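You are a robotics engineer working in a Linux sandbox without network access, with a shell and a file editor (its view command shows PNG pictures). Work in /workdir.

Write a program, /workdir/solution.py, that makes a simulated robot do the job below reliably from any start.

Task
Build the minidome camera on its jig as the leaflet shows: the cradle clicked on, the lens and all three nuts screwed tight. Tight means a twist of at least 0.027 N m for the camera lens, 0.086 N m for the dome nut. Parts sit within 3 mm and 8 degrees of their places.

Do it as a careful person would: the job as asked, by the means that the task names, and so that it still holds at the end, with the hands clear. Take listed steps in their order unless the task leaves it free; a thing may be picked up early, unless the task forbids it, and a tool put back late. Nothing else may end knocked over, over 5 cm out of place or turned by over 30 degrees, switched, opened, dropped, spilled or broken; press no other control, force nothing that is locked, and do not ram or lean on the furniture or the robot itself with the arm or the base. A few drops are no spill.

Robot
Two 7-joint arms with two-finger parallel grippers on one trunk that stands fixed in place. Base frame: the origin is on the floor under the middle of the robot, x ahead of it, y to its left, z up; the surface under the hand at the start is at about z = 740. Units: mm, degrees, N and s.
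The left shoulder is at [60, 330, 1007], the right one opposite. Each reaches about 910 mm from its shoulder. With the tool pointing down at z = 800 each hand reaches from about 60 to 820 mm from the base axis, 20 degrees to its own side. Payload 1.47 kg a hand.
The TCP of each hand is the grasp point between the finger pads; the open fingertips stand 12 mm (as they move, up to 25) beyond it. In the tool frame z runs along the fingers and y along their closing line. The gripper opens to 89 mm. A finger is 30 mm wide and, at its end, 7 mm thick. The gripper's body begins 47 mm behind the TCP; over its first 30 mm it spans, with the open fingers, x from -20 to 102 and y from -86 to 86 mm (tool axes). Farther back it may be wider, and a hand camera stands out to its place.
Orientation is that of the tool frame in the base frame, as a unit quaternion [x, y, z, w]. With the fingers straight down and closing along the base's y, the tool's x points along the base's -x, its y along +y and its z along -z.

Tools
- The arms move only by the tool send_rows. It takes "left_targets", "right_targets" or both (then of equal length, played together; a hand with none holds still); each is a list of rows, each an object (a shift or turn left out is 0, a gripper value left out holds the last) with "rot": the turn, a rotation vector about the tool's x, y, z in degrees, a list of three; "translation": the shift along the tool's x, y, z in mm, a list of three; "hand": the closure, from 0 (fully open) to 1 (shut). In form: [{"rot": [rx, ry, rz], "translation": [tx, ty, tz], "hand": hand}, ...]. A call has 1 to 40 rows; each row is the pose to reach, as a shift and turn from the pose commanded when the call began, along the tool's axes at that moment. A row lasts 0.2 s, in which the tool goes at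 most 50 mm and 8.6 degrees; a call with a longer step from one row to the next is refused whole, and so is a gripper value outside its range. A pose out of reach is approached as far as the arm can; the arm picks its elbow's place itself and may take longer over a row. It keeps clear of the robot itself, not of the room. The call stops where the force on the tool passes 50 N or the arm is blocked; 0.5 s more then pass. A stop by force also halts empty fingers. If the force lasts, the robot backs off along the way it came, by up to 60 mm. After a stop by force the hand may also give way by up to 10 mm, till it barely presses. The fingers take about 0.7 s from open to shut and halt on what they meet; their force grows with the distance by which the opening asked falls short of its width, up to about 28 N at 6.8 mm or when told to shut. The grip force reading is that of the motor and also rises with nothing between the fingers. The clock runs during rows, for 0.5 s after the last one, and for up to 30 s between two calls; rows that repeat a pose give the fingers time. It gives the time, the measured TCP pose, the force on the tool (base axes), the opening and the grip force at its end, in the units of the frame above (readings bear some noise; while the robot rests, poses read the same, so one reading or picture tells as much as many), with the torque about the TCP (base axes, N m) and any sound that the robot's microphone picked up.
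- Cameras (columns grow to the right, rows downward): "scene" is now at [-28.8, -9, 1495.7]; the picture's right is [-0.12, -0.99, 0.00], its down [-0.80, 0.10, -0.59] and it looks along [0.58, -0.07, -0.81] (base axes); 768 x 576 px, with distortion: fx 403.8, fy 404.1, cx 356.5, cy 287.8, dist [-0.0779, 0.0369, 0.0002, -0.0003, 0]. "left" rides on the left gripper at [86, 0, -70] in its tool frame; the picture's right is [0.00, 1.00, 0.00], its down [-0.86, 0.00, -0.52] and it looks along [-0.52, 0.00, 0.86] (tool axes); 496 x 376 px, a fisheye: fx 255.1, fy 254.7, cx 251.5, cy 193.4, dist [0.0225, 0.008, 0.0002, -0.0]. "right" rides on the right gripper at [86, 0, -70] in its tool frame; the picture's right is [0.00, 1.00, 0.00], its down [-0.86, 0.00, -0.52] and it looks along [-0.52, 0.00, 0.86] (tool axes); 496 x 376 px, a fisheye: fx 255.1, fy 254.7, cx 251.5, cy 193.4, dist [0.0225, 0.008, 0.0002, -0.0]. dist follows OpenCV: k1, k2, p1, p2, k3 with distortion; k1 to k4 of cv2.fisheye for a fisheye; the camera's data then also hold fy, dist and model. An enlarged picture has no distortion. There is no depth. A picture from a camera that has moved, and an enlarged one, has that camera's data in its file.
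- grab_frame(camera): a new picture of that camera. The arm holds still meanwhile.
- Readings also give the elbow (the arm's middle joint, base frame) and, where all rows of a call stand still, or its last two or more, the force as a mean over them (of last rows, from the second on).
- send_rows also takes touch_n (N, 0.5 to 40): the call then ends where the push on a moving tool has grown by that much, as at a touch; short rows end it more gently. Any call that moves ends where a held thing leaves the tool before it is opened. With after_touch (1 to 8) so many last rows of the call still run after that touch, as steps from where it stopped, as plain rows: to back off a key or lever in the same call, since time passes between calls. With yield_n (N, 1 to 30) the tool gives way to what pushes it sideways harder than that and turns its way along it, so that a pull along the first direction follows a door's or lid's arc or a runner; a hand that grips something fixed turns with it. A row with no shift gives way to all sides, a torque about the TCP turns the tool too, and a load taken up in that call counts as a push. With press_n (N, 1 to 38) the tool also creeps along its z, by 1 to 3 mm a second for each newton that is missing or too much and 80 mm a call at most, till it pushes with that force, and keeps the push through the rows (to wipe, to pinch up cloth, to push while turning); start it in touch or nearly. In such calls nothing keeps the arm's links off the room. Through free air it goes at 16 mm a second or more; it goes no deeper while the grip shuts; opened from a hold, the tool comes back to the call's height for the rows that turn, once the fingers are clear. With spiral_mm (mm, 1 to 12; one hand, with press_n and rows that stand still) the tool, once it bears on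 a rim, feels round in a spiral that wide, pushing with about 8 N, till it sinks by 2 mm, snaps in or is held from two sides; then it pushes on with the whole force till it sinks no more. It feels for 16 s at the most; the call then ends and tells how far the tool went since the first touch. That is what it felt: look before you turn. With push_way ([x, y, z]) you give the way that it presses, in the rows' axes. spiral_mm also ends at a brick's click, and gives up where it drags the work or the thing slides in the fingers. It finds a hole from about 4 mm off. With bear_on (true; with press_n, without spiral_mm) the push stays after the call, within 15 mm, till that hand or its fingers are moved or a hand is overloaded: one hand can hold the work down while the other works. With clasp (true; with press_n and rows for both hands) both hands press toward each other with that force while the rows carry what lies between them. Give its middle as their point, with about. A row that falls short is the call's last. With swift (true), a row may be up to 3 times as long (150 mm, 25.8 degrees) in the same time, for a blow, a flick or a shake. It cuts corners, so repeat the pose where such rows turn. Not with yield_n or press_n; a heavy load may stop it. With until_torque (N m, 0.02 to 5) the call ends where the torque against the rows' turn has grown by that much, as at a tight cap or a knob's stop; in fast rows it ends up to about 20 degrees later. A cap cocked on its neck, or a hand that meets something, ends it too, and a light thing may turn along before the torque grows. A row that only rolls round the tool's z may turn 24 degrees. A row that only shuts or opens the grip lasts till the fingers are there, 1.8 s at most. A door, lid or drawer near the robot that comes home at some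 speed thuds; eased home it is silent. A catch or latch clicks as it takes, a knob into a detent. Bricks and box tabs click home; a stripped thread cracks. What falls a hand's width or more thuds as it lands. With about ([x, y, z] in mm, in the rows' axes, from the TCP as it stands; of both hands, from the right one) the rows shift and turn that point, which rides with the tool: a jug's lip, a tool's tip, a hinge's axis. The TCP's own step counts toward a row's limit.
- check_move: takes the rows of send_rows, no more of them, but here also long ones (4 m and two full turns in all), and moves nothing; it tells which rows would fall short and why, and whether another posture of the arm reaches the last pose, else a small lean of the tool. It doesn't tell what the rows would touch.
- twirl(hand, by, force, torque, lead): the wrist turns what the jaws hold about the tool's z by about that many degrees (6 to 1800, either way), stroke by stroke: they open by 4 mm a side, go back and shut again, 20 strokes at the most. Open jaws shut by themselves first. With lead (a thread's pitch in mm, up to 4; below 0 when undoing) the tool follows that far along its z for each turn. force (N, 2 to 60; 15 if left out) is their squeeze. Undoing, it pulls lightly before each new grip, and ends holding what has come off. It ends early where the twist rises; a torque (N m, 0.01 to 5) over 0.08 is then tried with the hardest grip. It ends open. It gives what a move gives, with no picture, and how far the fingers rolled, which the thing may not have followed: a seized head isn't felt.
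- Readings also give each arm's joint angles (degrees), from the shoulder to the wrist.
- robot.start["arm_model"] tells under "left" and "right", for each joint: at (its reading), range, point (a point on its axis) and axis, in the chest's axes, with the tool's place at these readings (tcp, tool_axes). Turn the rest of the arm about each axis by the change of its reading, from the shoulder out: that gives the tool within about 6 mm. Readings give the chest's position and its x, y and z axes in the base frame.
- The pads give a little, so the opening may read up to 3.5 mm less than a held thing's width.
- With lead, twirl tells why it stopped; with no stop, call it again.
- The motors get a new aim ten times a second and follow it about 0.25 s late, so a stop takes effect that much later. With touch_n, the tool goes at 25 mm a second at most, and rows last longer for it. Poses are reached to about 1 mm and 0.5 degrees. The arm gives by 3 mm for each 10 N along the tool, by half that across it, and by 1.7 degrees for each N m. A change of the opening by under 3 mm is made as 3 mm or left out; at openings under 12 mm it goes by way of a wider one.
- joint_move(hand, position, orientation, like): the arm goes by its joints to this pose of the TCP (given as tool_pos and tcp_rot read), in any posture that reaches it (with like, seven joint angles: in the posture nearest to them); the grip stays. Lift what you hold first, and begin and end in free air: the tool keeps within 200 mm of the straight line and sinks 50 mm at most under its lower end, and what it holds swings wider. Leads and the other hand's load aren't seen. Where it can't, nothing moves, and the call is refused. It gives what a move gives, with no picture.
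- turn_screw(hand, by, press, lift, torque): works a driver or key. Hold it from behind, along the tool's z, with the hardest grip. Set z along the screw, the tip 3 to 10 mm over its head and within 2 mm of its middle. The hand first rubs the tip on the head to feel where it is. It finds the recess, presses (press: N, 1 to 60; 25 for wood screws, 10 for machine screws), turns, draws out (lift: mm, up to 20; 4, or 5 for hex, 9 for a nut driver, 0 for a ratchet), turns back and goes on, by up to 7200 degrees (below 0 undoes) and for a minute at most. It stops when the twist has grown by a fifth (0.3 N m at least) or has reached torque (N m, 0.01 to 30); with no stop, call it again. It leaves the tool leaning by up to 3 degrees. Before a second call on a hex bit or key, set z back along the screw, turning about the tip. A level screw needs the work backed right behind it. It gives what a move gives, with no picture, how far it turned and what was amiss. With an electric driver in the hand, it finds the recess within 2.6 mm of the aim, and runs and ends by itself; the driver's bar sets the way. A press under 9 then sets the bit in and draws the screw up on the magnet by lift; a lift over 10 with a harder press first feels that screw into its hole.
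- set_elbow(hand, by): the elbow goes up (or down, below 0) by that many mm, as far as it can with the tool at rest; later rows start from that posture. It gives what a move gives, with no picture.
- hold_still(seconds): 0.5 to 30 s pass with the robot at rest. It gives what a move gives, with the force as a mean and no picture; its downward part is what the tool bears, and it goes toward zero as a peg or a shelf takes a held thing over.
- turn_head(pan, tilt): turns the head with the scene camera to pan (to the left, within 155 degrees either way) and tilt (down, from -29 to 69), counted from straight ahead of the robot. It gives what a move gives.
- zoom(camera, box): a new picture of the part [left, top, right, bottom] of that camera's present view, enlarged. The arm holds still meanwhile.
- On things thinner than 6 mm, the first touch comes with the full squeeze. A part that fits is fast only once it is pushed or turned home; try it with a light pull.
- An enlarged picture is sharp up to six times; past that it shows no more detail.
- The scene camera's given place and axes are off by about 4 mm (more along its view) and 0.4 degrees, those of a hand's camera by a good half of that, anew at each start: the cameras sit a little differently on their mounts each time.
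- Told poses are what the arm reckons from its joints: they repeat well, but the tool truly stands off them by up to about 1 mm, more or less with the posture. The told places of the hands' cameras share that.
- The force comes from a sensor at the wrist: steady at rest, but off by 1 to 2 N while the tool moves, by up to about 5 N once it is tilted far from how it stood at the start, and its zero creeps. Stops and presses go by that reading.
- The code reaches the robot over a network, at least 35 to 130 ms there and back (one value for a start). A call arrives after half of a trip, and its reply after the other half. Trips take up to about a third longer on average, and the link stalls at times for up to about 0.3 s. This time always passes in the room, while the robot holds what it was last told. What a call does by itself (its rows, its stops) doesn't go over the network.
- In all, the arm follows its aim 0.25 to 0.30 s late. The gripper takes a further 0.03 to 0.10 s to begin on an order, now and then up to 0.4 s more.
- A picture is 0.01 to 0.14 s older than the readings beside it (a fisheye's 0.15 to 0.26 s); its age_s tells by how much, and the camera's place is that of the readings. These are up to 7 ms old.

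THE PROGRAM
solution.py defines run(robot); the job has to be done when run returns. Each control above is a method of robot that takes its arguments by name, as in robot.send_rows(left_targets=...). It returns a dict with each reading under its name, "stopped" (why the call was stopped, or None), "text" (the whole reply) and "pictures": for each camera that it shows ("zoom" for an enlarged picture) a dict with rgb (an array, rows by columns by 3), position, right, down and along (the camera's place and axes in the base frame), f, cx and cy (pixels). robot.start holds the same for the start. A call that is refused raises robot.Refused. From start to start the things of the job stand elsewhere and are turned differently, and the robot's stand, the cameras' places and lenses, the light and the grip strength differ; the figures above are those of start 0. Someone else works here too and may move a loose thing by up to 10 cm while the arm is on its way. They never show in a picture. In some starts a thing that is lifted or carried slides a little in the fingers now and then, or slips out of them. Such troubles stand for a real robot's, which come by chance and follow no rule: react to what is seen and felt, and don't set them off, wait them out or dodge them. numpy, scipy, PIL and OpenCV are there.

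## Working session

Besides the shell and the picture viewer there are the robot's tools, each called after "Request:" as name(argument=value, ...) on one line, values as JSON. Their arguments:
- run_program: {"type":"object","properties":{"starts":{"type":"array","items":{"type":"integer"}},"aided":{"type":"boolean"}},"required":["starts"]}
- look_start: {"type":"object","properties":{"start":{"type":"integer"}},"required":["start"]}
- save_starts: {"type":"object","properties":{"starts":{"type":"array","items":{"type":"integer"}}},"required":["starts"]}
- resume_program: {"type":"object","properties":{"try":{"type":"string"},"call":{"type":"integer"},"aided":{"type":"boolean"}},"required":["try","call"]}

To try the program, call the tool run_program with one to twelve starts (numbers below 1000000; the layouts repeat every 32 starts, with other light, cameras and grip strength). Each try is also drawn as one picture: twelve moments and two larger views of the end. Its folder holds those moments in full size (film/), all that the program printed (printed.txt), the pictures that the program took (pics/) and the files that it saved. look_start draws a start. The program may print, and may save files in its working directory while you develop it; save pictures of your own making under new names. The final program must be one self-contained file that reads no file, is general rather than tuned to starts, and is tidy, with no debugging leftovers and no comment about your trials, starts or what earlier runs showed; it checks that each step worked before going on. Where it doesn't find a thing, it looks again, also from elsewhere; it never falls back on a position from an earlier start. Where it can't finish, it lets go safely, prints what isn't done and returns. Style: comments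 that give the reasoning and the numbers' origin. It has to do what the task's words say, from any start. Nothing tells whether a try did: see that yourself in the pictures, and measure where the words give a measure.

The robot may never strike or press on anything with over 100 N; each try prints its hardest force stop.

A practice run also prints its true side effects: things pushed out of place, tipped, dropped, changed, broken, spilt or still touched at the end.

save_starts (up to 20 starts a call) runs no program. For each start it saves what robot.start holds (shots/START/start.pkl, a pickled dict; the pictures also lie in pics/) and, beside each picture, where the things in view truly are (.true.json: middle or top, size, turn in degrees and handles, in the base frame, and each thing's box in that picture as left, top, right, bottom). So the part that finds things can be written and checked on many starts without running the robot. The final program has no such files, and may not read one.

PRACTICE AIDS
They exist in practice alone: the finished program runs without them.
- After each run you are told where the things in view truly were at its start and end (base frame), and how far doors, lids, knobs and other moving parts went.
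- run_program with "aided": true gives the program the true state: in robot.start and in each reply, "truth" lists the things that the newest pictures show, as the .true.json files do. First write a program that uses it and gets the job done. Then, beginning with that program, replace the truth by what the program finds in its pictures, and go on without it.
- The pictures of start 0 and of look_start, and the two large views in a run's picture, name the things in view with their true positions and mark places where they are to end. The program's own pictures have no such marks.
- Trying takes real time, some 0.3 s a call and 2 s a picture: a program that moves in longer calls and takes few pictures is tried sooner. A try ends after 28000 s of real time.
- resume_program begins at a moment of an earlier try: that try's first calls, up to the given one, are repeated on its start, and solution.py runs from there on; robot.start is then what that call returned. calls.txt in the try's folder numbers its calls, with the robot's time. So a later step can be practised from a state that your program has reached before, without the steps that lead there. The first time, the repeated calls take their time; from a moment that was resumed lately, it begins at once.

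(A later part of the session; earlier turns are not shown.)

```bash
cd /workdir && cat src/50_arm.py src/60_drive.py src/78_strokes.py
```

```text
# ---------------------------------------------------------------- the arm as a model

# Balls that cover the links: (joint that carries it, x, y, z, radius), from the shoulder with all joints at zero.
# The forearm's housing stands out 120 mm to the right of the elbow; that is what would meet the side wall.
LINK_BALLS = np.array([(3, 20, 0, 250, 58), (3, 52, 5, 293, 58), (4, 52, -65, 293, 58), (4, 20, -72, 345, 52),
                       (4, -15, -68, 390, 50), (4, -25, -20, 420, 50), (5, -25, 0, 480, 48), (5, -25, -25, 540, 44),
                       (5, -25, -45, 590, 42), (5, -25, -40, 635, 44), (6, -25, 10, 635, 50), (6, -95, 0, 630, 50),
                       (6, -101, 0, 680, 48)], float)
# The same for the gripper, in the tool frame: body, hand camera and its stalk, and the box on the far side.
HAND_BALLS = np.array([(0, 0, -150, 48), (0, 15, -110, 38), (0, -15, -110, 38), (0, 26, -72, 28), (0, 0, -72, 28),
                       (0, -26, -72, 28), (88, 0, -76, 22), (58, 0, -98, 14), (-40, 0, -84, 22), (-40, 0, -104, 22)])
JOINT_MARGIN = 6.0      # degrees kept from a joint's end; beyond it the robot would swing the elbow on its own
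TURN_WEIGHT = 200.0     # mm that one radian of the tool counts for when a pose is solved


def tip_depth(opening):
    """How far the fingertips stand beyond the TCP: they ride on 52 mm links, farthest out at 20 mm opening."""
    return 25.3 - 52.0 + np.sqrt(52.0 ** 2 - (opening / 2 - 10.0) ** 2)


def finger_balls(opening):
    """Balls over the pads, their carriers and the knuckles, in the tool frame."""
    half, tip = opening / 2, tip_depth(opening)
    one = [(x, half + 3.5, tip - 4.5, 4.5) for x in (-11, -4, 4, 11)]
    one += [(x, half + 4.5, tip - back, 7.5) for x in (-8, 8) for back in (15, 29)]
    one += [(0, half + 14, tip - 46, 15), (0, half + 28, tip - 68, 15)]
    return np.vstack([one, np.array(one) * [1, -1, 1, 1]])


class Chain:
    """Forward and inverse kinematics from the robot's own arm model."""

    def __init__(self, model, chest):
        self.at = np.array(model['at'], float)
        self.low, self.high = np.array(model['range'], float).T
        self.points = carry(chest, model['point'])
        axes = np.array(model['axis']) @ chest[:3, :3].T
        self.axes = axes / np.linalg.norm(axes, axis=1, keepdims=True)
        self.cross = np.cross(np.eye(3)[None], self.axes[:, None])
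        self.cross_twice = self.cross @ self.cross
        self.tool = np.eye(4)
        self.tool[:3, :3] = Rotation.from_matrix(np.array(model['tool_axes']).T).as_matrix()
        self.tool[:3, 3] = model['tcp']
        self.tool = chest @ self.tool
        self.shoulder = self.points[0]
        self.carrier = LINK_BALLS[:, 0].astype(int) - 1
        stretched = self.frames(np.zeros(7))
        self.balls = np.array([np.r_[carry(inverse(stretched[k]), self.shoulder + ball[1:4]), 1]
                               for k, ball in zip(self.carrier, LINK_BALLS)])
        # The two arms count their rolls in opposite senses.
        self.senses = np.sign(np.einsum('kij,kj->ki', stretched[:, :3, :3], self.axes).sum(axis=1))

    def frames(self, joints):
        angle = np.radians(joints - self.at)[:, None, None]
        frames = np.tile(np.eye(4), (7, 1, 1))
        frames[:, :3, :3] += np.sin(angle) * self.cross + (1 - np.cos(angle)) * self.cross_twice
        frames[:, :3, 3] = self.points - np.einsum('kij,kj->ki', frames[:, :3, :3], self.points)
        for k in range(1, 7):
            frames[k] = frames[k - 1] @ frames[k]
        return frames

    def pose(self, joints):
        return self.frames(joints)[-1] @ self.tool

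    def _linearise(self, joints, target):
        frames = self.frames(joints)
        tool = frames[-1] @ self.tool
        axes = np.einsum('kij,kj->ki', frames[:, :3, :3], self.axes)
        arms = tool[:3, 3] - np.einsum('kij,kj->ki', frames[:, :3, :3], self.points) - frames[:, :3, 3]
        swept = axes[:, [1, 2, 0]] * arms[:, [2, 0, 1]] - axes[:, [2, 0, 1]] * arms[:, [1, 2, 0]]
        twist = cv2.Rodrigues(target[:3, :3] @ tool[:3, :3].T)[0][:, 0]
        return np.vstack([swept.T, TURN_WEIGHT * axes.T]), np.r_[target[:3, 3] - tool[:3, 3], TURN_WEIGHT * twist]

    def solve(self, joints, target, rounds=12):
        """The nearest posture at the target, by the least joint motion as the robot does it; None if out of reach."""
        joints = np.array(joints, float)
        for _ in range(rounds):
            slopes, miss = self._linearise(joints, target)
            if norm(miss) < 0.5:
                return joints
            step = np.degrees(slopes.T @ np.linalg.solve(slopes @ slopes.T + 25 * np.eye(6), miss))
            joints += step * min(1.0, 25 / np.abs(step).max())
        return None

    def sound(self, joints):
        """Off the joints' ends, and with the elbow bent enough to move every way (it is straight at 24 degrees)."""
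        return (joints is not None and joints[3] > 38
                and np.all((joints > self.low + JOINT_MARGIN) & (joints < self.high - JOINT_MARGIN)))

    def may_reach(self, target):
        """A quick test: the wrist lies 247 mm behind the TCP and 76 mm aside, 644 mm from the shoulder at most."""
        out = carry(target, [0, 0, -247]) - self.shoulder
        along = out @ target[:3, 2]
        return np.hypot(np.sqrt(max(out @ out - along ** 2, 0)) - 76, along) < 644

    def roll(self, target):
        """About where the last joint stands at the target, with the elbow up."""
        return wrapped(bearing(self.shoulder, target[:2, 3]) - yaw_of(target @ turn(y=180)) - 180)

    def postures(self, target):
        """Elbow-up postures at the target, with the elbow swung in steps to both sides."""
        seed = self.senses * [bearing(self.shoulder, target[:2, 3]), 15, 0, 110, 0, 55, 0]
        plain = self.pose(seed)
        seed[6] = self.senses[6] * rotvec(inverse(plain) @ target)[2]
        middle = self.solve(seed, target, 40)
        if middle is None:
            return []
        found = [middle]
        for side in (1, -1):
            joints, way = middle, side * self.senses * [1, 0, -1, 0, 0, 0, 0]
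            for _ in range(8):
                free = np.linalg.svd(self._linearise(joints, target)[0])[2][-1]
                way = free * np.sign(free @ way)
                joints = self.solve(joints + 20 * way, target)
                if joints is None:
                    break
                found.append(joints)
        found = [np.r_[joints[:6], wrapped(joints[6])] for joints in found]
        return [joints for joints in found if self.sound(joints) and abs(joints[2]) < 100]

    def link_balls(self, joints):
        return np.c_[np.einsum('kij,kj->ki', self.frames(joints)[self.carrier], self.balls)[:, :3], LINK_BALLS[:, 4]]


# ---------------------------------------------------------------- driving an arm

FULLY_OPEN = 88.8
# The hand camera as it is meant to sit: at (86, 0, -70), pitched by 31.2 degrees toward the fingers.
CAMERA_MOUNT = shift(86, 0, -70) @ turn(y=-31.17) @ turn(z=90)
DOWN = turn(y=180)
TOUCHED = 'as was asked'       # words of the stop that tells of a touch; any other stop is trouble


class Trouble(Exception):
    """Something went wrong that a new look and a new try may mend."""


def closure(opening):
    return {'hand': float(np.clip(1 - opening / FULLY_OPEN, 0, 1))}


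def between(start, end, mm=45.0, degrees=8.0):
    """Poses along the straight way; by default a little under the 50 mm and 8.6 degrees that a row may take."""
    step = gap(start, end)
    count = int(max(norm(step[:3]) / mm, norm(step[3:]) / degrees)) + 1
    return [nudged(start, step * k / count) for k in range(1, count + 1)]


class Arm:
    """One arm with its gripper and camera, and its latest readings."""

    def __init__(self, robot, side):
        self.robot, self.side = robot, side
        chest = shift(*robot.start['chest position'])
        chest[:3, :3] = np.array(robot.start['chest axes']).T
        self.chain = Chain(robot.start['arm_model'][side], chest)
        self.lens = View(robot.start['pictures'][side])
        self.mount = CAMERA_MOUNT
        self.level = 0.0       # how much higher the tool truly is than the arm reckons
        self.parked = False
        self.load = None       # the thing in its fingers
        self.note(robot.start)
        self.aim = self.tool.copy()

    def note(self, reply):
        self.tool = raised(shift(*reply[self.side + '_tool_pos']), self.level)
        self.tool[:3, :3] = Rotation.from_quat(reply[self.side + '_tcp_rot']).as_matrix()
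        self.joints = np.array(reply[self.side + '_joint angles'])
        self.force = np.array(reply[self.side + '_force'])
        self.torque = np.array(reply[self.side + '_ft_torque'])
        self.opening = reply[self.side + '_width']
        self.heard = reply.get('heard') or ''
        return reply['stopped']

    def follow(self, poses, opening=None, rest=0, **options):
        """Plays poses as rows, then rests for some rows more. Returns whether it ended at a touch."""
        return self.play([(pose, opening) for pose in [*poses, *[poses[-1]] * rest]], **options)

    def play(self, steps, **options):
        """Plays pairs of pose and opening (None: as it is) as rows.

        Rows count from the pose last commanded, which is kept as aim. The arm lands within some tenths of a
        millimetre of it, differently each time, so correcting by the readings would only add to the scatter.
        The robot takes rows to a tenth of a millimetre and degree; unrounded, aim would drift away from it.
        """
        while steps:
            rows = []
            for pose, opening in steps[:40]:
                step = inverse(self.aim) @ pose
                if norm(rotvec(step)) > 170:      # near a half turn a rotation vector flips over
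                    break
                rows.append({'translation': step[:3, 3].round(1).tolist(), 'rot': rotvec(step).round(1).tolist(),
                             **({} if opening is None else closure(opening))})
            stopped = self.note(self.robot.send_rows(**{self.side + '_targets': rows}, **options))
            last, steps = self.aim @ shift(*rows[-1]['translation']) @ turn(*rows[-1]['rot']), steps[len(rows):]
            touched = TOUCHED in (stopped or '')
            if touched:     # then the aim stays on its line, as far along as the tool got
                last = min(between(self.aim, last, mm=0.2), key=lambda pose: norm(gap(pose, self.tool)[:3]))
            elif stopped or 'press_n' in options:
                last = self.tool
            self.settle(last)
            if touched:
                return True
            if stopped:
                raise Trouble(stopped)
        return False

    def settle(self, aim):
        """Takes note of the new aim, unless the arm has stayed short of it by more than its load explains."""
        self.aim = aim if norm(gap(aim, self.tool)) < 4 + 1.5 * norm(self.force) else self.tool.copy()

    def go(self, pose, opening=None, rest=1, mm=45.0, **options):
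        return self.follow(between(self.aim, pose, mm), opening, rest, **options)

    def grip(self, *openings):
        self.play([(self.aim, opening) for opening in openings])

    def holds(self):
        """Whether the load is still between the fingers, whose pads give by up to 3.5 mm."""
        return self.load is not None and -3.5 < self.opening - self.load.kind.width < 1.5

    def feel(self, pose, force=4.0, mm=1.5):
        """Goes on slowly to the pose or until the way is barred; a mere graze or a quirk of the sensor isn't that."""
        for _ in range(5):
            before = self.tool
            if not self.go(pose, mm=mm, touch_n=force) or norm(gap(before, self.tool)[:3]) < 0.7:
                break

    def posture(self, pose):
        """The plainest posture at a pose."""
        for joints in self.chain.postures(pose):
            return joints
        raise Trouble(f'the {self.side} arm does not reach {pose[:3, 3].round()}')

    def jump(self, joints):
        pose = self.chain.pose(joints)
        stopped = self.note(self.robot.joint_move(
            hand=self.side, position=pose[:3, 3].tolist(), like=joints.tolist(),
            orientation=Rotation.from_matrix(pose[:3, :3]).as_quat().tolist()))
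        self.settle(raised(pose, self.level))
        if stopped:
            raise Trouble(stopped)

    def look(self, point, radius):
        """An enlarged picture of a ball. The camera's told place is rounded, so it is reckoned from the tool."""
        window = self.lens.window(point, radius, self.tool @ self.mount)
        view = View(self.robot.zoom(camera=self.side, box=window)['pictures']['zoom'])
        self.tool[:3, :3] = view.pose[:3, :3] @ self.mount[:3, :3].T
        view.pose = self.tool @ self.mount
        return view

    def calibrate(self):
        """Finds where the camera truly sits (some mm off its place) from how it sees the open fingers."""
        self.grip(FULLY_OPEN)
        view = self.look(carry(self.tool, [0, 0, -3]), 62)
        view.pose, view.silhouettes, view.grain = np.eye(4), True, 3 * view.grain
        tool = inverse(CAMERA_MOUNT)
        tool, support = locate(view, fingers(FULLY_OPEN), [shift(z=z) @ tool for z in np.arange(-12, 13, 1.5)], 11,
                               [2, 2, 2, 0, 0, 1], moved(knuckles(FULLY_OPEN), tool), keep=6)
        if support > 0.6:
            self.mount = inverse(tool)
        return support > 0.6

    def hand_solids(self):
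        return moved(fingers(self.opening) + knuckles(self.opening), self.tool)


# ---------------------------------------------------------------- screwing

class Strokes:
    """Screws a part down stroke by stroke. The hand turns about the part's own axis, so it may well be tilted.

    Angles count clockwise from the stance. The fingers stay at the height for the part at home, and sink by half
    a millimetre in each stroke: that follows the pitch and presses lightly enough to start the thread.
    """

    LEAST_STEP = 4.0       # degrees; the pads and the wrist wind up by about that much

    def __init__(self, stance, thing, home):
        self.arm, self.hold, self.swing = stance.arm, stance.hold, stance.swing
        self.kind, self.home = thing.kind, home
        self.ajar = thing.kind.width + AJAR
        self.angle = 0.0

    def tool(self, angle):
        return raised(self.home, -0.25 * (1 + angle / self.swing)) @ turn(z=-angle) @ self.hold

    def arc(self, end, opening, step=8.2):
        """Steps on to an angle, and one more for the arm to catch up."""
        angles = np.linspace(self.angle, end, int(abs(end - self.angle) / step) + 2)[1:]
        self.angle = end
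        return [(self.tool(angle), opening) for angle in [*angles, end]]

    def run_down(self, angle):
        """Turns blindly by up to an angle, in swift rows."""
        steps = []
        for _ in range(int(angle / (2 * self.swing))):
            for end, during, after in ((-self.swing, self.ajar, 0), (self.swing, 0, self.ajar)):
                steps += [*self.arc(end, during, step=25.1), (self.tool(end), after)]
        self.arm.play(steps, swift=True)

    def twist(self):
        """The torque about the part's axis that works against the hand, in N m."""
        arm = self.arm
        return arm.torque[2] + np.cross(arm.tool[:3, 3] - self.home[:3, 3], arm.force)[2] / 1000

    def tighten(self):
        """Turns on until the part is tight.

        The twist is read at rest, between steps too short to overshoot. The highest reading counts, as it comes and
        goes once the fingers slip on the knurling. The sensor's zero shifts with the hand's pose, so that is read
        with the fingers open, both before and after each stroke.
        """
        arm, thread = self.arm, self.kind.thread
        turned, firmest = 0.0, 0.0
        while turned < thread.free + 720:
            arm.play(self.arc(-self.swing, self.ajar, step=25.1), swift=True)
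            zero, peak, step = self.twist(), 0.0, self.LEAST_STEP
            arm.grip(0)
            while peak < thread.torque and self.angle < self.swing:
                arm.play(self.arc(min(self.angle + step, self.swing), 0))
                peak = max(peak, self.twist() - zero)
                step = max((thread.torque - max(peak, firmest)) / thread.stiffness, self.LEAST_STEP)
            turned += self.angle + self.swing
            arm.grip(self.ajar)
            firmest = max(firmest, peak - max(self.twist() - zero, 0))
            # A weak grip slips a little short of the aim, which leaves that much to spare.
            if firmest > thread.torque * (0.9 if turned < 720 else 0.75):
                return
        raise Trouble(f'the {self.kind.name} does not get tight')
```

```bash
cd /workdir && cat dev/tap.py dev/tail_drop.py dev/tail_fast.py dev/offline.py dev/t_observe.py dev/lib.py; ls runs | tail -8
```

```text
# ---- development taps (not part of the final program)
import pickle, time, traceback, os, io
import builtins, re
_log = open('log.txt', 'w')
def print(*a):
    builtins.print(*a, file=_log, flush=True); line = ' '.join(map(str, a))
    if re.match('Trouble|CRASH|END|Not done|The camera|Stopped|   DROP', line): builtins.print(line.replace('; the commanded pose is now the measured one', '')[:900 if 'CRASH' in line else 110])
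np.set_printoptions(precision=2, suppress=True, linewidth=200)
class Tap:
    def __init__(self, robot, first=0):
        self.real, self.start, self.Refused, self.n, self.last, self.truth, self.t = robot, robot.start, robot.Refused, first, None, None, 0
    def __getattr__(self, name):
        def call(**k):
            o = getattr(self.real, name)(**k); self.n += 1; self.t = o.get('t', self.t)
            if name in ('zoom', 'grab_frame'):
                self.truth = o.get('truth'); return o
            h = k.get('hand') or ('left' if 'left_targets' in k else 'right')
            rows = k.get(h + '_targets'); extra = {a: b for a, b in k.items() if not a.endswith('targets') and a not in ('hand', 'position', 'orientation', 'like')}
            what = '%d rows%s' % (len(rows), ' hand %.2f' % rows[-1]['hand'] if 'hand' in rows[-1] else '') if rows else name
            dq = ' dq %.0f' % np.abs(np.array(o[h + '_joint angles']) - k['like']).max() if 'like' in k else ''
            print('  %3d %5.0fs %s %s %s%s -> %s F%s Tz%.3f w%.1f/%.0f %s' % (self.n, o['t'], h[0], what, extra or '', dq, o[h + '_tool_pos'], o[h + '_force'], o[h + '_ft_torque'][2], o[h + '_width'], o[h + '_finger_force'], (o['stopped'] or '').replace('the force on the tool changed by as much as was asked; the commanded pose now lies on the row\'s line, as far along as the tool got', 'TOUCH')[:150]), *['%s=%s' % (a, b) for a, b in o.items() if a.replace(h + '_', '') not in KNOWN and not a.startswith(('left_', 'right_', 'left j', 'right j', 'stopped'))])
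            self.last = o
            return o
        return call
KNOWN = 'stopped,text,t,tool_pos,tcp_rot,force,ft_torque,width,finger_force,joint angles,elbow,chest position,chest axes,head pan, tilt,pictures,truth'.split(',') + ['head pan, tilt']
NAMES = {id(k.solids): k.name.split()[-1] if k is not INFRARED else 'ir' for k in ORDER}; NAMES[id(JIG)] = 'jig'; NAMES[id(CLOSED)] = 'closed'
NOSCREW = False
SHOTS, TAP, KEEP, STOP, T0, _depth, _seen = {}, [], False, 99, time.time(), [0], []
def _record(view, solids, before, pose, blockers, **more):
    name = NAMES.get(id(solids), 'hood'); n = TAP[0].n
    im = SHOTS.setdefault(n, np.ascontiguousarray((255 * (view.rgb[::-1, ::-1, ::-1] / 255.) ** .7).astype(np.uint8)))
    for old in [k for k in SHOTS if k < n]: del SHOTS[old]
    t = Trace(view, solids, pose, blockers, 7); t.match(pose, 1.5)
    for p, w, o in zip(t.pixels, t.weight, t.offset):
        cv2.circle(im, tuple(np.round((view.size - 1 - p) * 16).astype(int)), 16, (0, 255, 0) if w > 0 and abs(o) < 1.2 else (0, 0, 255), -1, cv2.LINE_AA, 4)
    cv2.putText(im, str(n), (4, 24), 0, .8, (255, 0, 255), 2); cv2.imwrite('o%03d.jpg' % n, im)
    if KEEP: pickle.dump(dict(rgb=view.rgb, pose=view.pose, focus=view.focus, centre=view.centre, name=name, at=pose, before=before, blockers=[(s.profile, s.at, s.core, s.square) for s in blockers], **more), open('v%03d_%s.pkl' % (n, name), 'wb'))
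_sight, _locate, _fit = sight, locate, fit
def sight(view, solids, pose, distance, blockers, *a, **k):
    _depth[0] += 1; out = _sight(view, solids, pose, distance, blockers, *a, **k); _depth[0] -= 1
    if _depth[0]: _seen.append(('L', out[1], out[2], solids)); return out
    _record(view, solids, pose, out[1], blockers)
    print('      sight %d %s %s moved %s rise %.2f sup %.2f' % (TAP[0].n, NAMES.get(id(solids)), out[0][:3, 3], gap(pose, out[0])[[0, 1, 5]], out[1][2, 3] - pose[2, 3], out[2])); return out
def locate(view, solids, *a, **k):
    _depth[0] += 1; out = _locate(view, solids, *a, **k); _depth[0] -= 1
    if not _depth[0] and view.silhouettes: print('      calibrate %.2f %s' % (out[1], gap(inverse(CAMERA_MOUNT), out[0])))
    return out
def fit(view, solids, pose, spread, *a, **k):
    out = _fit(view, solids, pose, spread, *a, **k)
    if _depth[0] == 1: _seen.append(('F', *out))
    return out
_hunt = hunt
def hunt(*a):
    _depth[0] += 1; out = _hunt(*a); _depth[0] -= 1; _seen.append(('S', *out)); return out
_observe = Thing.observe
def observe(self, view, distance, blockers, rests=()):
    before, state, c0 = self.pose.copy(), dict(level=self.level, bias=self.bias, held=self.held, rests=rests, distance=distance), time.process_time(); _seen.clear()
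    _depth[0] += 1; ok = _observe(self, view, distance, blockers, rests); _depth[0] -= 1
    _depth[0] += 2; _record(view, max(_seen, key=lambda s: s[2] if s[0] == 'L' else -1)[3], before, slid(view, self.pose, self.middle(), self.bias) if ok else max(_seen, key=lambda s: s[2])[1], blockers, **state); _depth[0] -= 2
    print('      see %d %s %s %s%s %s moved %s | %s | %.1fs' % (TAP[0].n, NAMES[id(self.kind.solids)], 'held' if self.held is not None else 'loose' if len(rests) else 'set', 'ok' if ok else 'MISSING', '' if self.level else ' ASKEW %.1f' % lean_of(self.pose), self.pose[:3, 3], gap(before, self.pose)[[0, 1, 2, 5]],
          ' '.join('%s %.2f z%+.1f' % (w, s, p[2, 3] - before[2, 3]) + (' l%.1f' % lean_of(inverse(before) @ p) if w != 'L' else '') for w, p, s, *_ in _seen), time.process_time() - c0))
    return ok
Thing.observe = observe
KINDS = {k.name: k for k in ORDER}
class _P(pickle.Pickler):
    def persistent_id(self, o): return o.name if isinstance(o, Kind) else None
class _U(pickle.Unpickler):
    def persistent_load(self, name): return KINDS[name]
def save_state(job, name):
    b = job.bench; d = dict(n=TAP[0].n, jig=b.jig, wall=b.wall, loose=[vars(t) for t in b.loose], built=[vars(t) for t in b.built], corr=job.correction, pan=job.pan, arms=[(a.mount, a.level, a.parked) for a in job.arms])
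    if name.startswith('0'): d.update(settled=b.settled, fixtures=[(h, m.astype(np.float16)) for h, m in b.fixtures], start={k: v for k, v in TAP[0].start.items() if k != 'truth'})
    _P(open('state_%s.pkl' % name, 'wb')).dump(d)
def read_state(folder, name):
    import glob
    d = _U(open(glob.glob('/workdir/runs/%s/state_0*.pkl' % folder.split('+')[0])[0], 'rb')).load(); d.update(_U(open('/workdir/runs/%s/state_%s.pkl' % (folder.split('+')[-1], name), 'rb')).load())
    return d
def fill_state(job, d):
    def thing(v): t = Thing(v['kind'], v['pose']); vars(t).update(v); return t
    b = job.bench; b.jig, b.wall, b.fixtures, b.survey = d['jig'], d['wall'], [(h, m.astype(float)) for h, m in d['fixtures']], True
    b.settled = d.get('settled'); b.loose, b.built, job.correction, job.pan, job.stale = [thing(v) for v in d['loose']], [thing(v) for v in d['built']], d['corr'], d['pan'], True
    for a, m in zip(job.arms, d['arms']): a.mount, a.level, a.parked = m
def load_state(robot, folder, name):
    d = read_state(folder, name); tap = Tap(robot, d['n']); now = robot.start; tap.start = d['start']; TAP[:] = [tap]; job = Job(tap); fill_state(job, d)
    o = now if 'right_tool_pos' in now else tap.hold_still(seconds=0.5)
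    for a in job.arms: a.note(o); a.aim = a.tool.copy()
    return job
class Enough(Exception): pass
_persist = Job.persist
def persist(self, step, *details):
    b = self.bench
    if step.__name__ == 'mount':
        if len(b.built) >= STOP: save_state(self, '%d_stop' % len(b.built)); raise Enough
        save_state(self, '%d_%s' % (len(b.built), NAMES[id(details[0].solids)]))
    print('==', step.__name__, *[NAMES[id(getattr(d, 'kind', d).solids)] if isinstance(d, (Thing, Kind)) else getattr(d, 'side', d) for d in details], 'after call', TAP[0].n, 't %.0f real %.0f' % (TAP[0].t, time.time() - T0))
    if step.__name__ == 'screw' and details[0].kind is NUT and NOSCREW: return
    out = _persist(self, step, *details)
    if step.__name__ == 'feel_bench': print('   level %.2f' % details[0].level)
    return out
Job.persist = persist
_stock = Bench.take_stock
def take_stock(self, views):
    _stock(self, views); print('   stock', ' '.join('%s%s(%.0f,%.0f)' % (NAMES[id(t.kind.solids)], '' if t.sure else '?', *t.pose[:2, 3]) for t in self.loose), 'MISSING' * (len(self.loose) + len(self.built) < 12), 'wall %.0f' % self.wall)
    im = (self.survey.rgb * .8).astype(np.uint8)
    for (h, m), c in zip(self.fixtures, ((0, 255, 0), (255, 255, 0), (255, 0, 0))): im[(m == 0) ^ ndimage.binary_erosion(m == 0, iterations=2)] = c
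    cv2.imwrite('map%03d.jpg' % TAP[0].n, im[::-1, ::-1, ::-1])
Bench.take_stock = take_stock
_lower = Job.lower
def lower(self, arm, goal, height):
    h = _lower(self, arm, goal, height); print('      lowered to %.1f' % h); return h
Job.lower = lower
_twist = Strokes.twist
def twist(self):
    t = _twist(self); print('        twist %.3f at %.0f' % (t, self.angle)); return t
Strokes.twist = twist
_best_plan, _best_stance = best_plan, best_stance
def best_plan(arm, space, thing, *a, **k):
    t0 = time.process_time(); p = _best_plan(arm, space, thing, *a, **k)
    if p: print('   plan', arm.side, 'tilt %.0f' % lean_of(p.hold @ DOWN), '%.1fs' % (time.process_time() - t0), 'yaw', round(yaw_of(thing.pose @ p.hold @ DOWN)), '->', round(yaw_of(p.goal @ p.hold @ DOWN)), 'goal', p.goal[:3, 3], p.joints.round(), 'lenient' * bool(p.lenience))
    return p
def best_stance(arm, space, pose, *a, **k):
    p = _best_stance(arm, space, pose, *a, **k)
    if p: print('   stance', arm.side, 'tilt %.0f' % lean_of(p.hold @ DOWN), 'swing', p.swing, 'yaw', round(yaw_of(pose @ p.hold @ DOWN)), p.joints.round())
    return p
_run = run
def run(robot):
    global T0
    T0 = time.time(); TAP.append(Tap(robot))
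    try: _run(TAP[0])
    except Enough: pass
    except Exception: print('CRASH', traceback.format_exc()[-900:])
    print('END t %.0f real %.0f' % (TAP[0].t, time.time() - T0))
KEEP = True
NOSCREW = True
# practice only: lets the load go at a random moment of a carry, as a slip would
import random
DROP, _dropped = 0.7, {}
_bring = Job.bring
def bring(self, arm, end):
    thing = arm.load; n = _dropped.get(thing.kind.name, 0)
    if not _dropped: random.seed(int(TAP[0].start['right_tool_pos'][0] * 10) + SEED); _dropped['x'] = 1
    if n < (3 if thing.kind is NUT else 1) and thing.kind in DROPPED and random.random() < DROP:
        _dropped[thing.kind.name] = n + 1
        way = carrying(self.bench.space(thing), thing, inverse(thing.held), end)
        k = random.randint(2, len(way)); w = arm.opening
        poses = [p @ inverse(thing.held) for p in way[:k]]
        print('   DROP', thing.kind.name, 'at', way[k - 1][:3, 3], k, len(way))
        try: arm.play([(p, None) for p in poses[:-1]] + [(poses[-1], min(thing.kind.width + 5, FULLY_OPEN))] * 4 + [(poses[-1], 0)])
        finally: thing.pose = arm.tool @ thing.held
        raise Trouble('dropped on purpose')
    return _bring(self, arm, end)
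Job.bring = bring
SEED, DROPPED = 0, ORDER
KEEP = True
NOSCREW = True
"""offline Job from saved states: exec(open('dev/offline.py').read()); job = offline_job('025_start9', '9_stop')"""
__file__ = '/workdir/dev/lib.py'
exec(open('/workdir/dev/lib.py').read())
_t = open('/workdir/dev/tap.py').read(); exec(_t[_t.index('KINDS = '):_t.index('def load_state')])
def offline_job(folder, name):
    d = read_state(folder, name)
    class R: start = d['start']; Refused = KeyError
    job = Job(R); fill_state(job, d); return job
"""t_observe.py pattern [held|set|loose] -> replays Thing.observe on recorded views"""
__file__='/workdir/dev/lib.py'
exec(open('/workdir/dev/lib.py').read())
import sys
K={(k.name.split()[-1] if k is not INFRARED else 'ir'):k for k in ORDER}
for g in sorted(glob.glob('/workdir/runs/%s.pkl'%sys.argv[1])):
    v,d,bl=load_view(g)
    if 'rests' not in d: continue
    what='held' if d['held'] is not None else 'loose' if len(d['rests']) else 'set'
    if what not in sys.argv[2]: continue
    t=Thing(K[d['name']],d['before'].copy(),level=d['level']); t.bias,t.held=d['bias'],d['held']
    c=time.process_time(); ok=t.observe(v,float(sys.argv[3]) if len(sys.argv)>3 and sys.argv[3][0]!='-' else d['distance'],bl,(740,752) if '-r' in sys.argv and len(d['rests']) else d['rests']); c=time.process_time()-c
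    at=slid(v,t.pose,t.middle(),t.bias); tr=Trace(v,t.kind.solids,at,bl); tr.match(at,1.5)
    old=Trace(v,t.kind.solids,d['at'],bl); old.match(d['at'],1.5)
    if not t.level or not ok or lean_of(inverse(d['before'])@d['at'])>0.01 or '-a' in sys.argv:
        print(g[14:-4].ljust(26),what,'ok ' if ok else 'MISS','level' if t.level else 'ASKEW %4.1f'%lean_of(inverse(d['before'])@t.pose),gap(d['before'],t.pose)[:3],'sup %.2f (was %.2f, lean %.1f)'%(tr.support(),old.support(),lean_of(inverse(d['before'])@d['at'])),'%.1fs'%c)
import glob, pickle, os, time, json
from scipy.optimize import least_squares
_here = os.path.dirname(os.path.abspath(__file__))
for _f in sorted(glob.glob(_here + '/../src/[0-9]*.py')): exec(compile(open(_f).read(), _f, 'exec'))
np.set_printoptions(precision=2, suppress=True, linewidth=170)
def draw(view, items, k=1):
    im = cv2.resize(view.rgb[:, :, ::-1], None, fx=k, fy=k, interpolation=cv2.INTER_CUBIC)
    for solids, pose, blockers in items:
        t = Trace(view, solids, pose, blockers)
        if not len(t.points): continue
        t.match(pose, 1.5)
        for p, w, o in zip(t.pixels, t.weight, t.offset):
            cv2.circle(im, tuple(np.round(((p + .5) * k - .5) * 16).astype(int)), 14, (0, 255, 0) if w > 0 and abs(o) < 1.2 else (0, 0, 255), -1, cv2.LINE_AA, 4)
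    return im
def mosaic(ims, cols, out):
    H = max(i.shape[0] for i in ims); W = max(i.shape[1] for i in ims)
    M = np.zeros((H * ((len(ims) + cols - 1) // cols), W * cols, 3), np.uint8)
    for k, im in enumerate(ims): M[k // cols * H:k // cols * H + im.shape[0], k % cols * W:k % cols * W + im.shape[1]] = im
    cv2.imwrite(out, M)
def load_view(path):
    d = pickle.load(open(path, 'rb'))
    v = View(dict(rgb=d['rgb'], right=d['pose'][:3, 0], down=d['pose'][:3, 1], along=d['pose'][:3, 2], position=d['pose'][:3, 3], f=d['focus'][0], fy=d['focus'][1], cx=d['centre'][0], cy=d['centre'][1]))
    return v, d, [Solid(*b) for b in d['blockers']]
SHAPES = {(k.name.split()[-1] if k is not INFRARED else 'ir'): k.solids for k in ORDER}; SHAPES['jig'] = JIG
040_start6
040_start7
041_start2
041_start6
042_start32
042_start41
042_start43
042_start47
```

```bash
cd /workdir && grep -n -E "^==|see |plan|Trouble|DROP|stock" runs/042_start32/log.txt | cut -c1-210 | awk 'NR>=150 && NR<=215'
```

```text
635:   plan right tilt 114 0.0s yaw -134 -> -135 goal [ 655.05 -224.95  748.49] [ 11.  47.   5.  74.  14.  40. -42.] 
638:      see 584 nut loose ok ASKEW 90.0 [791.46 -91.91 748.49] moved [-0.4   0.94  0.    0.  ] | L 0.85 z-0.0 F 0.78 z+0.4 l0.7 | 0.1s
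640:      see 586 nut loose ok ASKEW 90.1 [791.71 -92.52 748.5 ] moved [ 0.24 -0.61  0.01  0.12] | L 0.77 z+1.1 F 0.77 z+1.1 l0.1 | 0.1s
657:Trouble: no way to take the dome nut
661:   stock nut?(725,-100) nut(660,-218)  wall -481
662:   plan right tilt 0 0.1s yaw 105 -> 120 goal [623.     7.62 773.9 ] [11. 32.  0. 89.  0. 59. 85.] 
665:      see 616 nut loose ok ASKEW 89.9 [ 655.56 -223.89  748.46] moved [-4.66 -6.01  8.46 -0.  ] | L 0.36 z-0.7 F 0.36 z-2.0 l2.7 S 0.38 z+10.0 l3.4 S 0.50 z-9.5 l10.7 S 0.78 z+8.5 l89.9 | 1.1s
666:   plan right tilt 75 0.2s yaw -135 -> 135 goal [ 652.68 -272.68  742.04] [ 16.  55.  -1.  49.  -7.  89. -29.] 
669:      see 619 nut loose ok ASKEW 90.3 [ 655.08 -224.77  748.54] moved [-0.49 -0.87  0.07 -0.15] | L 0.79 z+0.1 F 0.79 z+0.6 l0.4 | 0.1s
671:      see 621 nut loose ok ASKEW 90.3 [ 655.02 -225.29  748.54] moved [-0.06 -0.53  0.    0.  ] | L 0.83 z+0.7 F 0.74 z+0.4 l0.5 | 0.1s
687:   stock nut(651,-272) nut?(725,-100)  wall -481
688:   plan right tilt 0 0.1s yaw 90 -> 120 goal [623.     7.62 773.9 ] [ 6. 29. -0. 94.  0. 57. 95.] 
691:      see 647 nut loose ok [ 650.92 -271.67  740.  ] moved [-0.48  0.14  0.    0.  ] | L 0.88 z+1.0 F 0.88 z+0.9 l0.5 | 0.1s
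693:      see 649 nut loose ok [ 650.94 -270.95  740.  ] moved [0.02 0.72 0.   0.  ] | L 0.87 z+0.7 F 0.88 z+0.6 l0.2 | 0.1s
698:      see 654 nut held ok [622.48   7.97 797.7 ] moved [-0.1  -0.07  0.    0.  ] | L 0.83 z+0.2 F 0.83 z+0.1 l0.3 | 0.1s
707:      see 661 nut set ok [621.91   9.13 778.4 ] moved [-0.23  0.42  0.    0.  ] | L 0.86 z+0.9 F 0.85 z+0.9 l0.3 | 0.2s
709:== screw nut False after call 662 t 916 real 1185
710:== mount nut after call 662 t 916 real 1185
713:   stock nut?(725,-100)  wall -482
716:      see 676 nut loose ok ASKEW 90.5 [ 708.5  -103.83  760.58] moved [-16.73  -3.39  20.58   0.  ] | L 0.47 z+1.6 F 0.46 z+2.7 l4.4 S 0.54 z+7.0 l5.0 S 0.57 z+15.4 l15.8 S 0.83 z+20.8 l90.5 | 7.1s
717:   plan right tilt 90 0.0s yaw -139 -> 180 goal [ 653.  -220.   748.6] [ 19.  53.  -0.  52.   0.  75. -21.] 
720:      see 679 nut loose ok ASKEW 90.4 [ 708.56 -104.03  760.57] moved [ 0.06 -0.2  -0.01 -0.02] | L 0.85 z+1.0 F 0.85 z+1.0 l0.1 | 0.2s
722:      see 681 nut loose ok ASKEW 90.2 [ 708.59 -104.25  760.53] moved [ 0.03 -0.23 -0.05  0.07] | L 0.80 z+0.9 F 0.80 z+0.9 l0.2 | 0.3s
738:   stock nut(660,-219)  wall -482
739:   plan right tilt 0 0.1s yaw -165 -> -120 goal [622.24 -84.81 773.9 ] [10. 32. -0. 89.  0. 59. -5.] 
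742:      see 707 nut loose ok ASKEW 90.3 [ 653.38 -219.99  748.54] moved [-6.81 -0.51  8.54  0.  ] | L 0.40 z-0.0 F 0.52 z+1.4 l5.6 S 0.52 z+1.5 l5.6 S 0.48 z+2.2 l14.0 S 0.87 z+9.2 l90.3 | 1.2s
743:   plan right tilt 90 0.0s yaw 180 -> 180 goal [ 653.   -220.    748.57] [10. 32. -0. 89.  0. 59. 10.] 
746:      see 710 nut loose ok ASKEW 90.3 [ 653.33 -220.08  748.58] moved [-0.05 -0.09  0.04 -0.  ] | L 0.87 z+0.7 F 0.87 z+0.8 l0.0 | 0.1s
748:      see 712 nut loose ok ASKEW 90.2 [ 653.31 -220.23  748.55] moved [-0.02 -0.15 -0.02  0.  ] | L 0.84 z+0.3 F 0.84 z+0.3 l0.1 | 0.1s
764:   stock nut(663,-220)  wall -482
765:   plan right tilt 0 0.1s yaw -165 -> -120 goal [622.24 -84.81 773.9 ] [10. 33. -0. 88.  0. 60. -5.] 
768:      see 738 nut loose ok ASKEW 90.3 [ 654.05 -220.42  748.53] moved [-9.35 -0.42  8.53  0.  ] | L 0.44 z-0.9 F 0.49 z+1.3 l4.2 S 0.53 z+1.7 l5.7 S 0.49 z+2.3 l7.2 S 0.88 z+9.0 l90.3 | 1.1s
769:   plan right tilt 90 0.0s yaw 180 -> 180 goal [ 653.   -220.    748.57] [10. 32. -0. 89.  0. 59. 10.] 
772:      see 741 nut loose ok ASKEW 90.3 [ 654.01 -220.16  748.57] moved [-0.05  0.26  0.04  0.01] | L 0.87 z+0.4 F 0.87 z+0.4 l0.0 | 0.1s
774:      see 743 nut loose ok ASKEW 90.3 [ 654.31 -220.28  748.56] moved [ 0.31 -0.12 -0.01  0.03] | L 0.84 z+0.2 F 0.84 z+0.2 l0.1 | 0.1s
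790:   stock nut(660,-219)  wall -482
791:   plan right tilt 0 0.1s yaw -165 -> -120 goal [622.24 -84.81 773.9 ] [10. 32. -0. 89.  0. 59. -5.] 
794:      see 769 nut loose ok ASKEW 90.3 [ 653.1  -220.05  748.54] moved [-6.94 -0.93  8.54 -0.  ] | L 0.45 z-1.6 F 0.45 z-1.8 l2.1 S 0.48 z+1.2 l5.7 S 0.51 z+10.9 l10.1 S 0.87 z+9.2 l90.3 | 1.2s
795:   plan right tilt 90 0.0s yaw 180 -> 180 goal [ 653.   -220.    748.58] [10. 32. -0. 89.  0. 59. 10.] 
798:      see 772 nut loose ok ASKEW 90.3 [ 653.24 -219.82  748.57] moved [ 0.14  0.23  0.02 -0.02] | L 0.87 z+0.4 F 0.87 z+0.4 l0.0 | 0.1s
800:      see 774 nut loose ok ASKEW 90.2 [ 653.1  -219.95  748.55] moved [-0.14 -0.13 -0.01  0.05] | L 0.82 z+0.8 F 0.83 z+0.7 l0.1 | 0.1s
816:   stock nut(662,-220)  wall -482
817:   plan right tilt 0 0.1s yaw -165 -> -120 goal [622.24 -84.81 773.9 ] [10. 32. -0. 88.  0. 59. -5.] 
820:      see 800 nut loose ok ASKEW 90.4 [ 653.75 -220.45  748.54] moved [-8.29 -0.81  8.54 -0.  ] | L 0.41 z-1.4 F 0.50 z+1.3 l5.9 S 0.46 z+1.3 l6.0 S 0.49 z+0.5 l10.6 S 0.88 z+9.3 l90.4 | 1.2s
821:   plan right tilt 90 0.0s yaw 180 -> 180 goal [ 653.   -220.    748.58] [10. 32. -0. 89.  0. 59. 10.] 
824:      see 803 nut loose ok ASKEW 90.3 [ 653.66 -220.14  748.57] moved [-0.09  0.32  0.03  0.05] | L 0.87 z+0.5 F 0.87 z+0.4 l0.1 | 0.1s
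826:      see 805 nut loose ok ASKEW 90.2 [ 653.33 -220.3   748.55] moved [-0.34 -0.17 -0.02 -0.01] | L 0.83 z+0.7 F 0.83 z+0.7 l0.1 | 0.1s
842:   stock nut(661,-219)  wall -482
843:   plan right tilt 0 0.1s yaw -165 -> -120 goal [622.24 -84.81 773.9 ] [10. 32. -0. 88.  0. 59. -5.] 
846:      see 831 nut loose ok ASKEW 90.3 [ 654.19 -219.64  748.53] moved [-7.11 -0.51  8.53 -0.  ] | L 0.41 z-1.3 F 0.49 z+1.6 l5.0 S 0.54 z+1.5 l5.4 S 0.51 z+10.1 l9.6 S 0.88 z+9.3 l90.3 | 1.1s
847:Trouble: the dome nut does not get to its place
851:   stock nut?(661,-219)  wall -482
854:      see 846 nut loose ok ASKEW 89.8 [ 654.54 -220.36  748.48] moved [ 0.35 -0.72 -0.05  0.47] | L 0.77 z+1.0 F 0.76 z+1.8 l0.7 | 0.1s
855:   plan right tilt 90 0.0s yaw -180 -> 180 goal [ 653.   -220.    748.48] [10. 32. -0. 89.  0. 59. 10.] 
858:      see 849 nut loose ok ASKEW 90.3 [ 653.98 -219.78  748.56] moved [-0.56  0.58  0.08 -0.48] | L 0.84 z-0.5 F 0.87 z+0.7 l0.7 | 0.1s
860:      see 851 nut loose ok ASKEW 90.3 [ 654.19 -219.8   748.56] moved [ 0.21 -0.02 -0.    0.09] | L 0.82 z+0.5 F 0.81 z+0.5 l0.1 | 0.1s
876:   stock nut?(660,-219)  wall -482
879:      see 877 nut loose ok ASKEW 89.9 [ 653.37 -220.4   748.49] moved [-0.83 -0.75 -0.05 -0.07] | L 0.76 z+1.7 F 0.74 z+1.4 l0.4 | 0.1s
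880:   plan right tilt 90 0.0s yaw 180 -> 180 goal [ 653.   -220.    748.49] [10. 32. -0. 89.  0. 59. 10.] 
883:      see 880 nut loose ok ASKEW 90.3 [ 653.2  -219.89  748.56] moved [-0.17  0.51  0.08 -0.01] | L 0.88 z-0.6 F 0.87 z+0.4 l0.4 | 0.1s
885:      see 882 nut loose ok ASKEW 90.2 [ 653.04 -219.81  748.55] moved [-0.16  0.07 -0.01  0.07] | L 0.84 z+0.6 F 0.84 z+0.6 l0.1 | 0.1s
901:   stock nut?(662,-219)  wall -482
904:      see 908 nut loose ok ASKEW 89.9 [ 654.02 -220.5   748.49] moved [-0.17 -0.86 -0.04  0.15] | L 0.74 z+1.2 F 0.73 z+1.1 l0.4 | 0.1s
905:   plan right tilt 90 0.0s yaw -180 -> 180 goal [ 653.   -220.    748.49] [10. 32. -0. 89.  0. 59. 10.] 
908:      see 911 nut loose ok ASKEW 90.3 [ 653.98 -220.02  748.57] moved [-0.04  0.48  0.08 -0.05] | L 0.87 z-0.3 F 0.87 z+0.6 l0.4 | 0.1s
910:      see 913 nut loose ok ASKEW 90.3 [ 654.   -219.86  748.56] moved [ 0.01  0.16 -0.01  0.  ] | L 0.84 z+0.4 F 0.85 z+0.4 l0.1 | 0.1s
```

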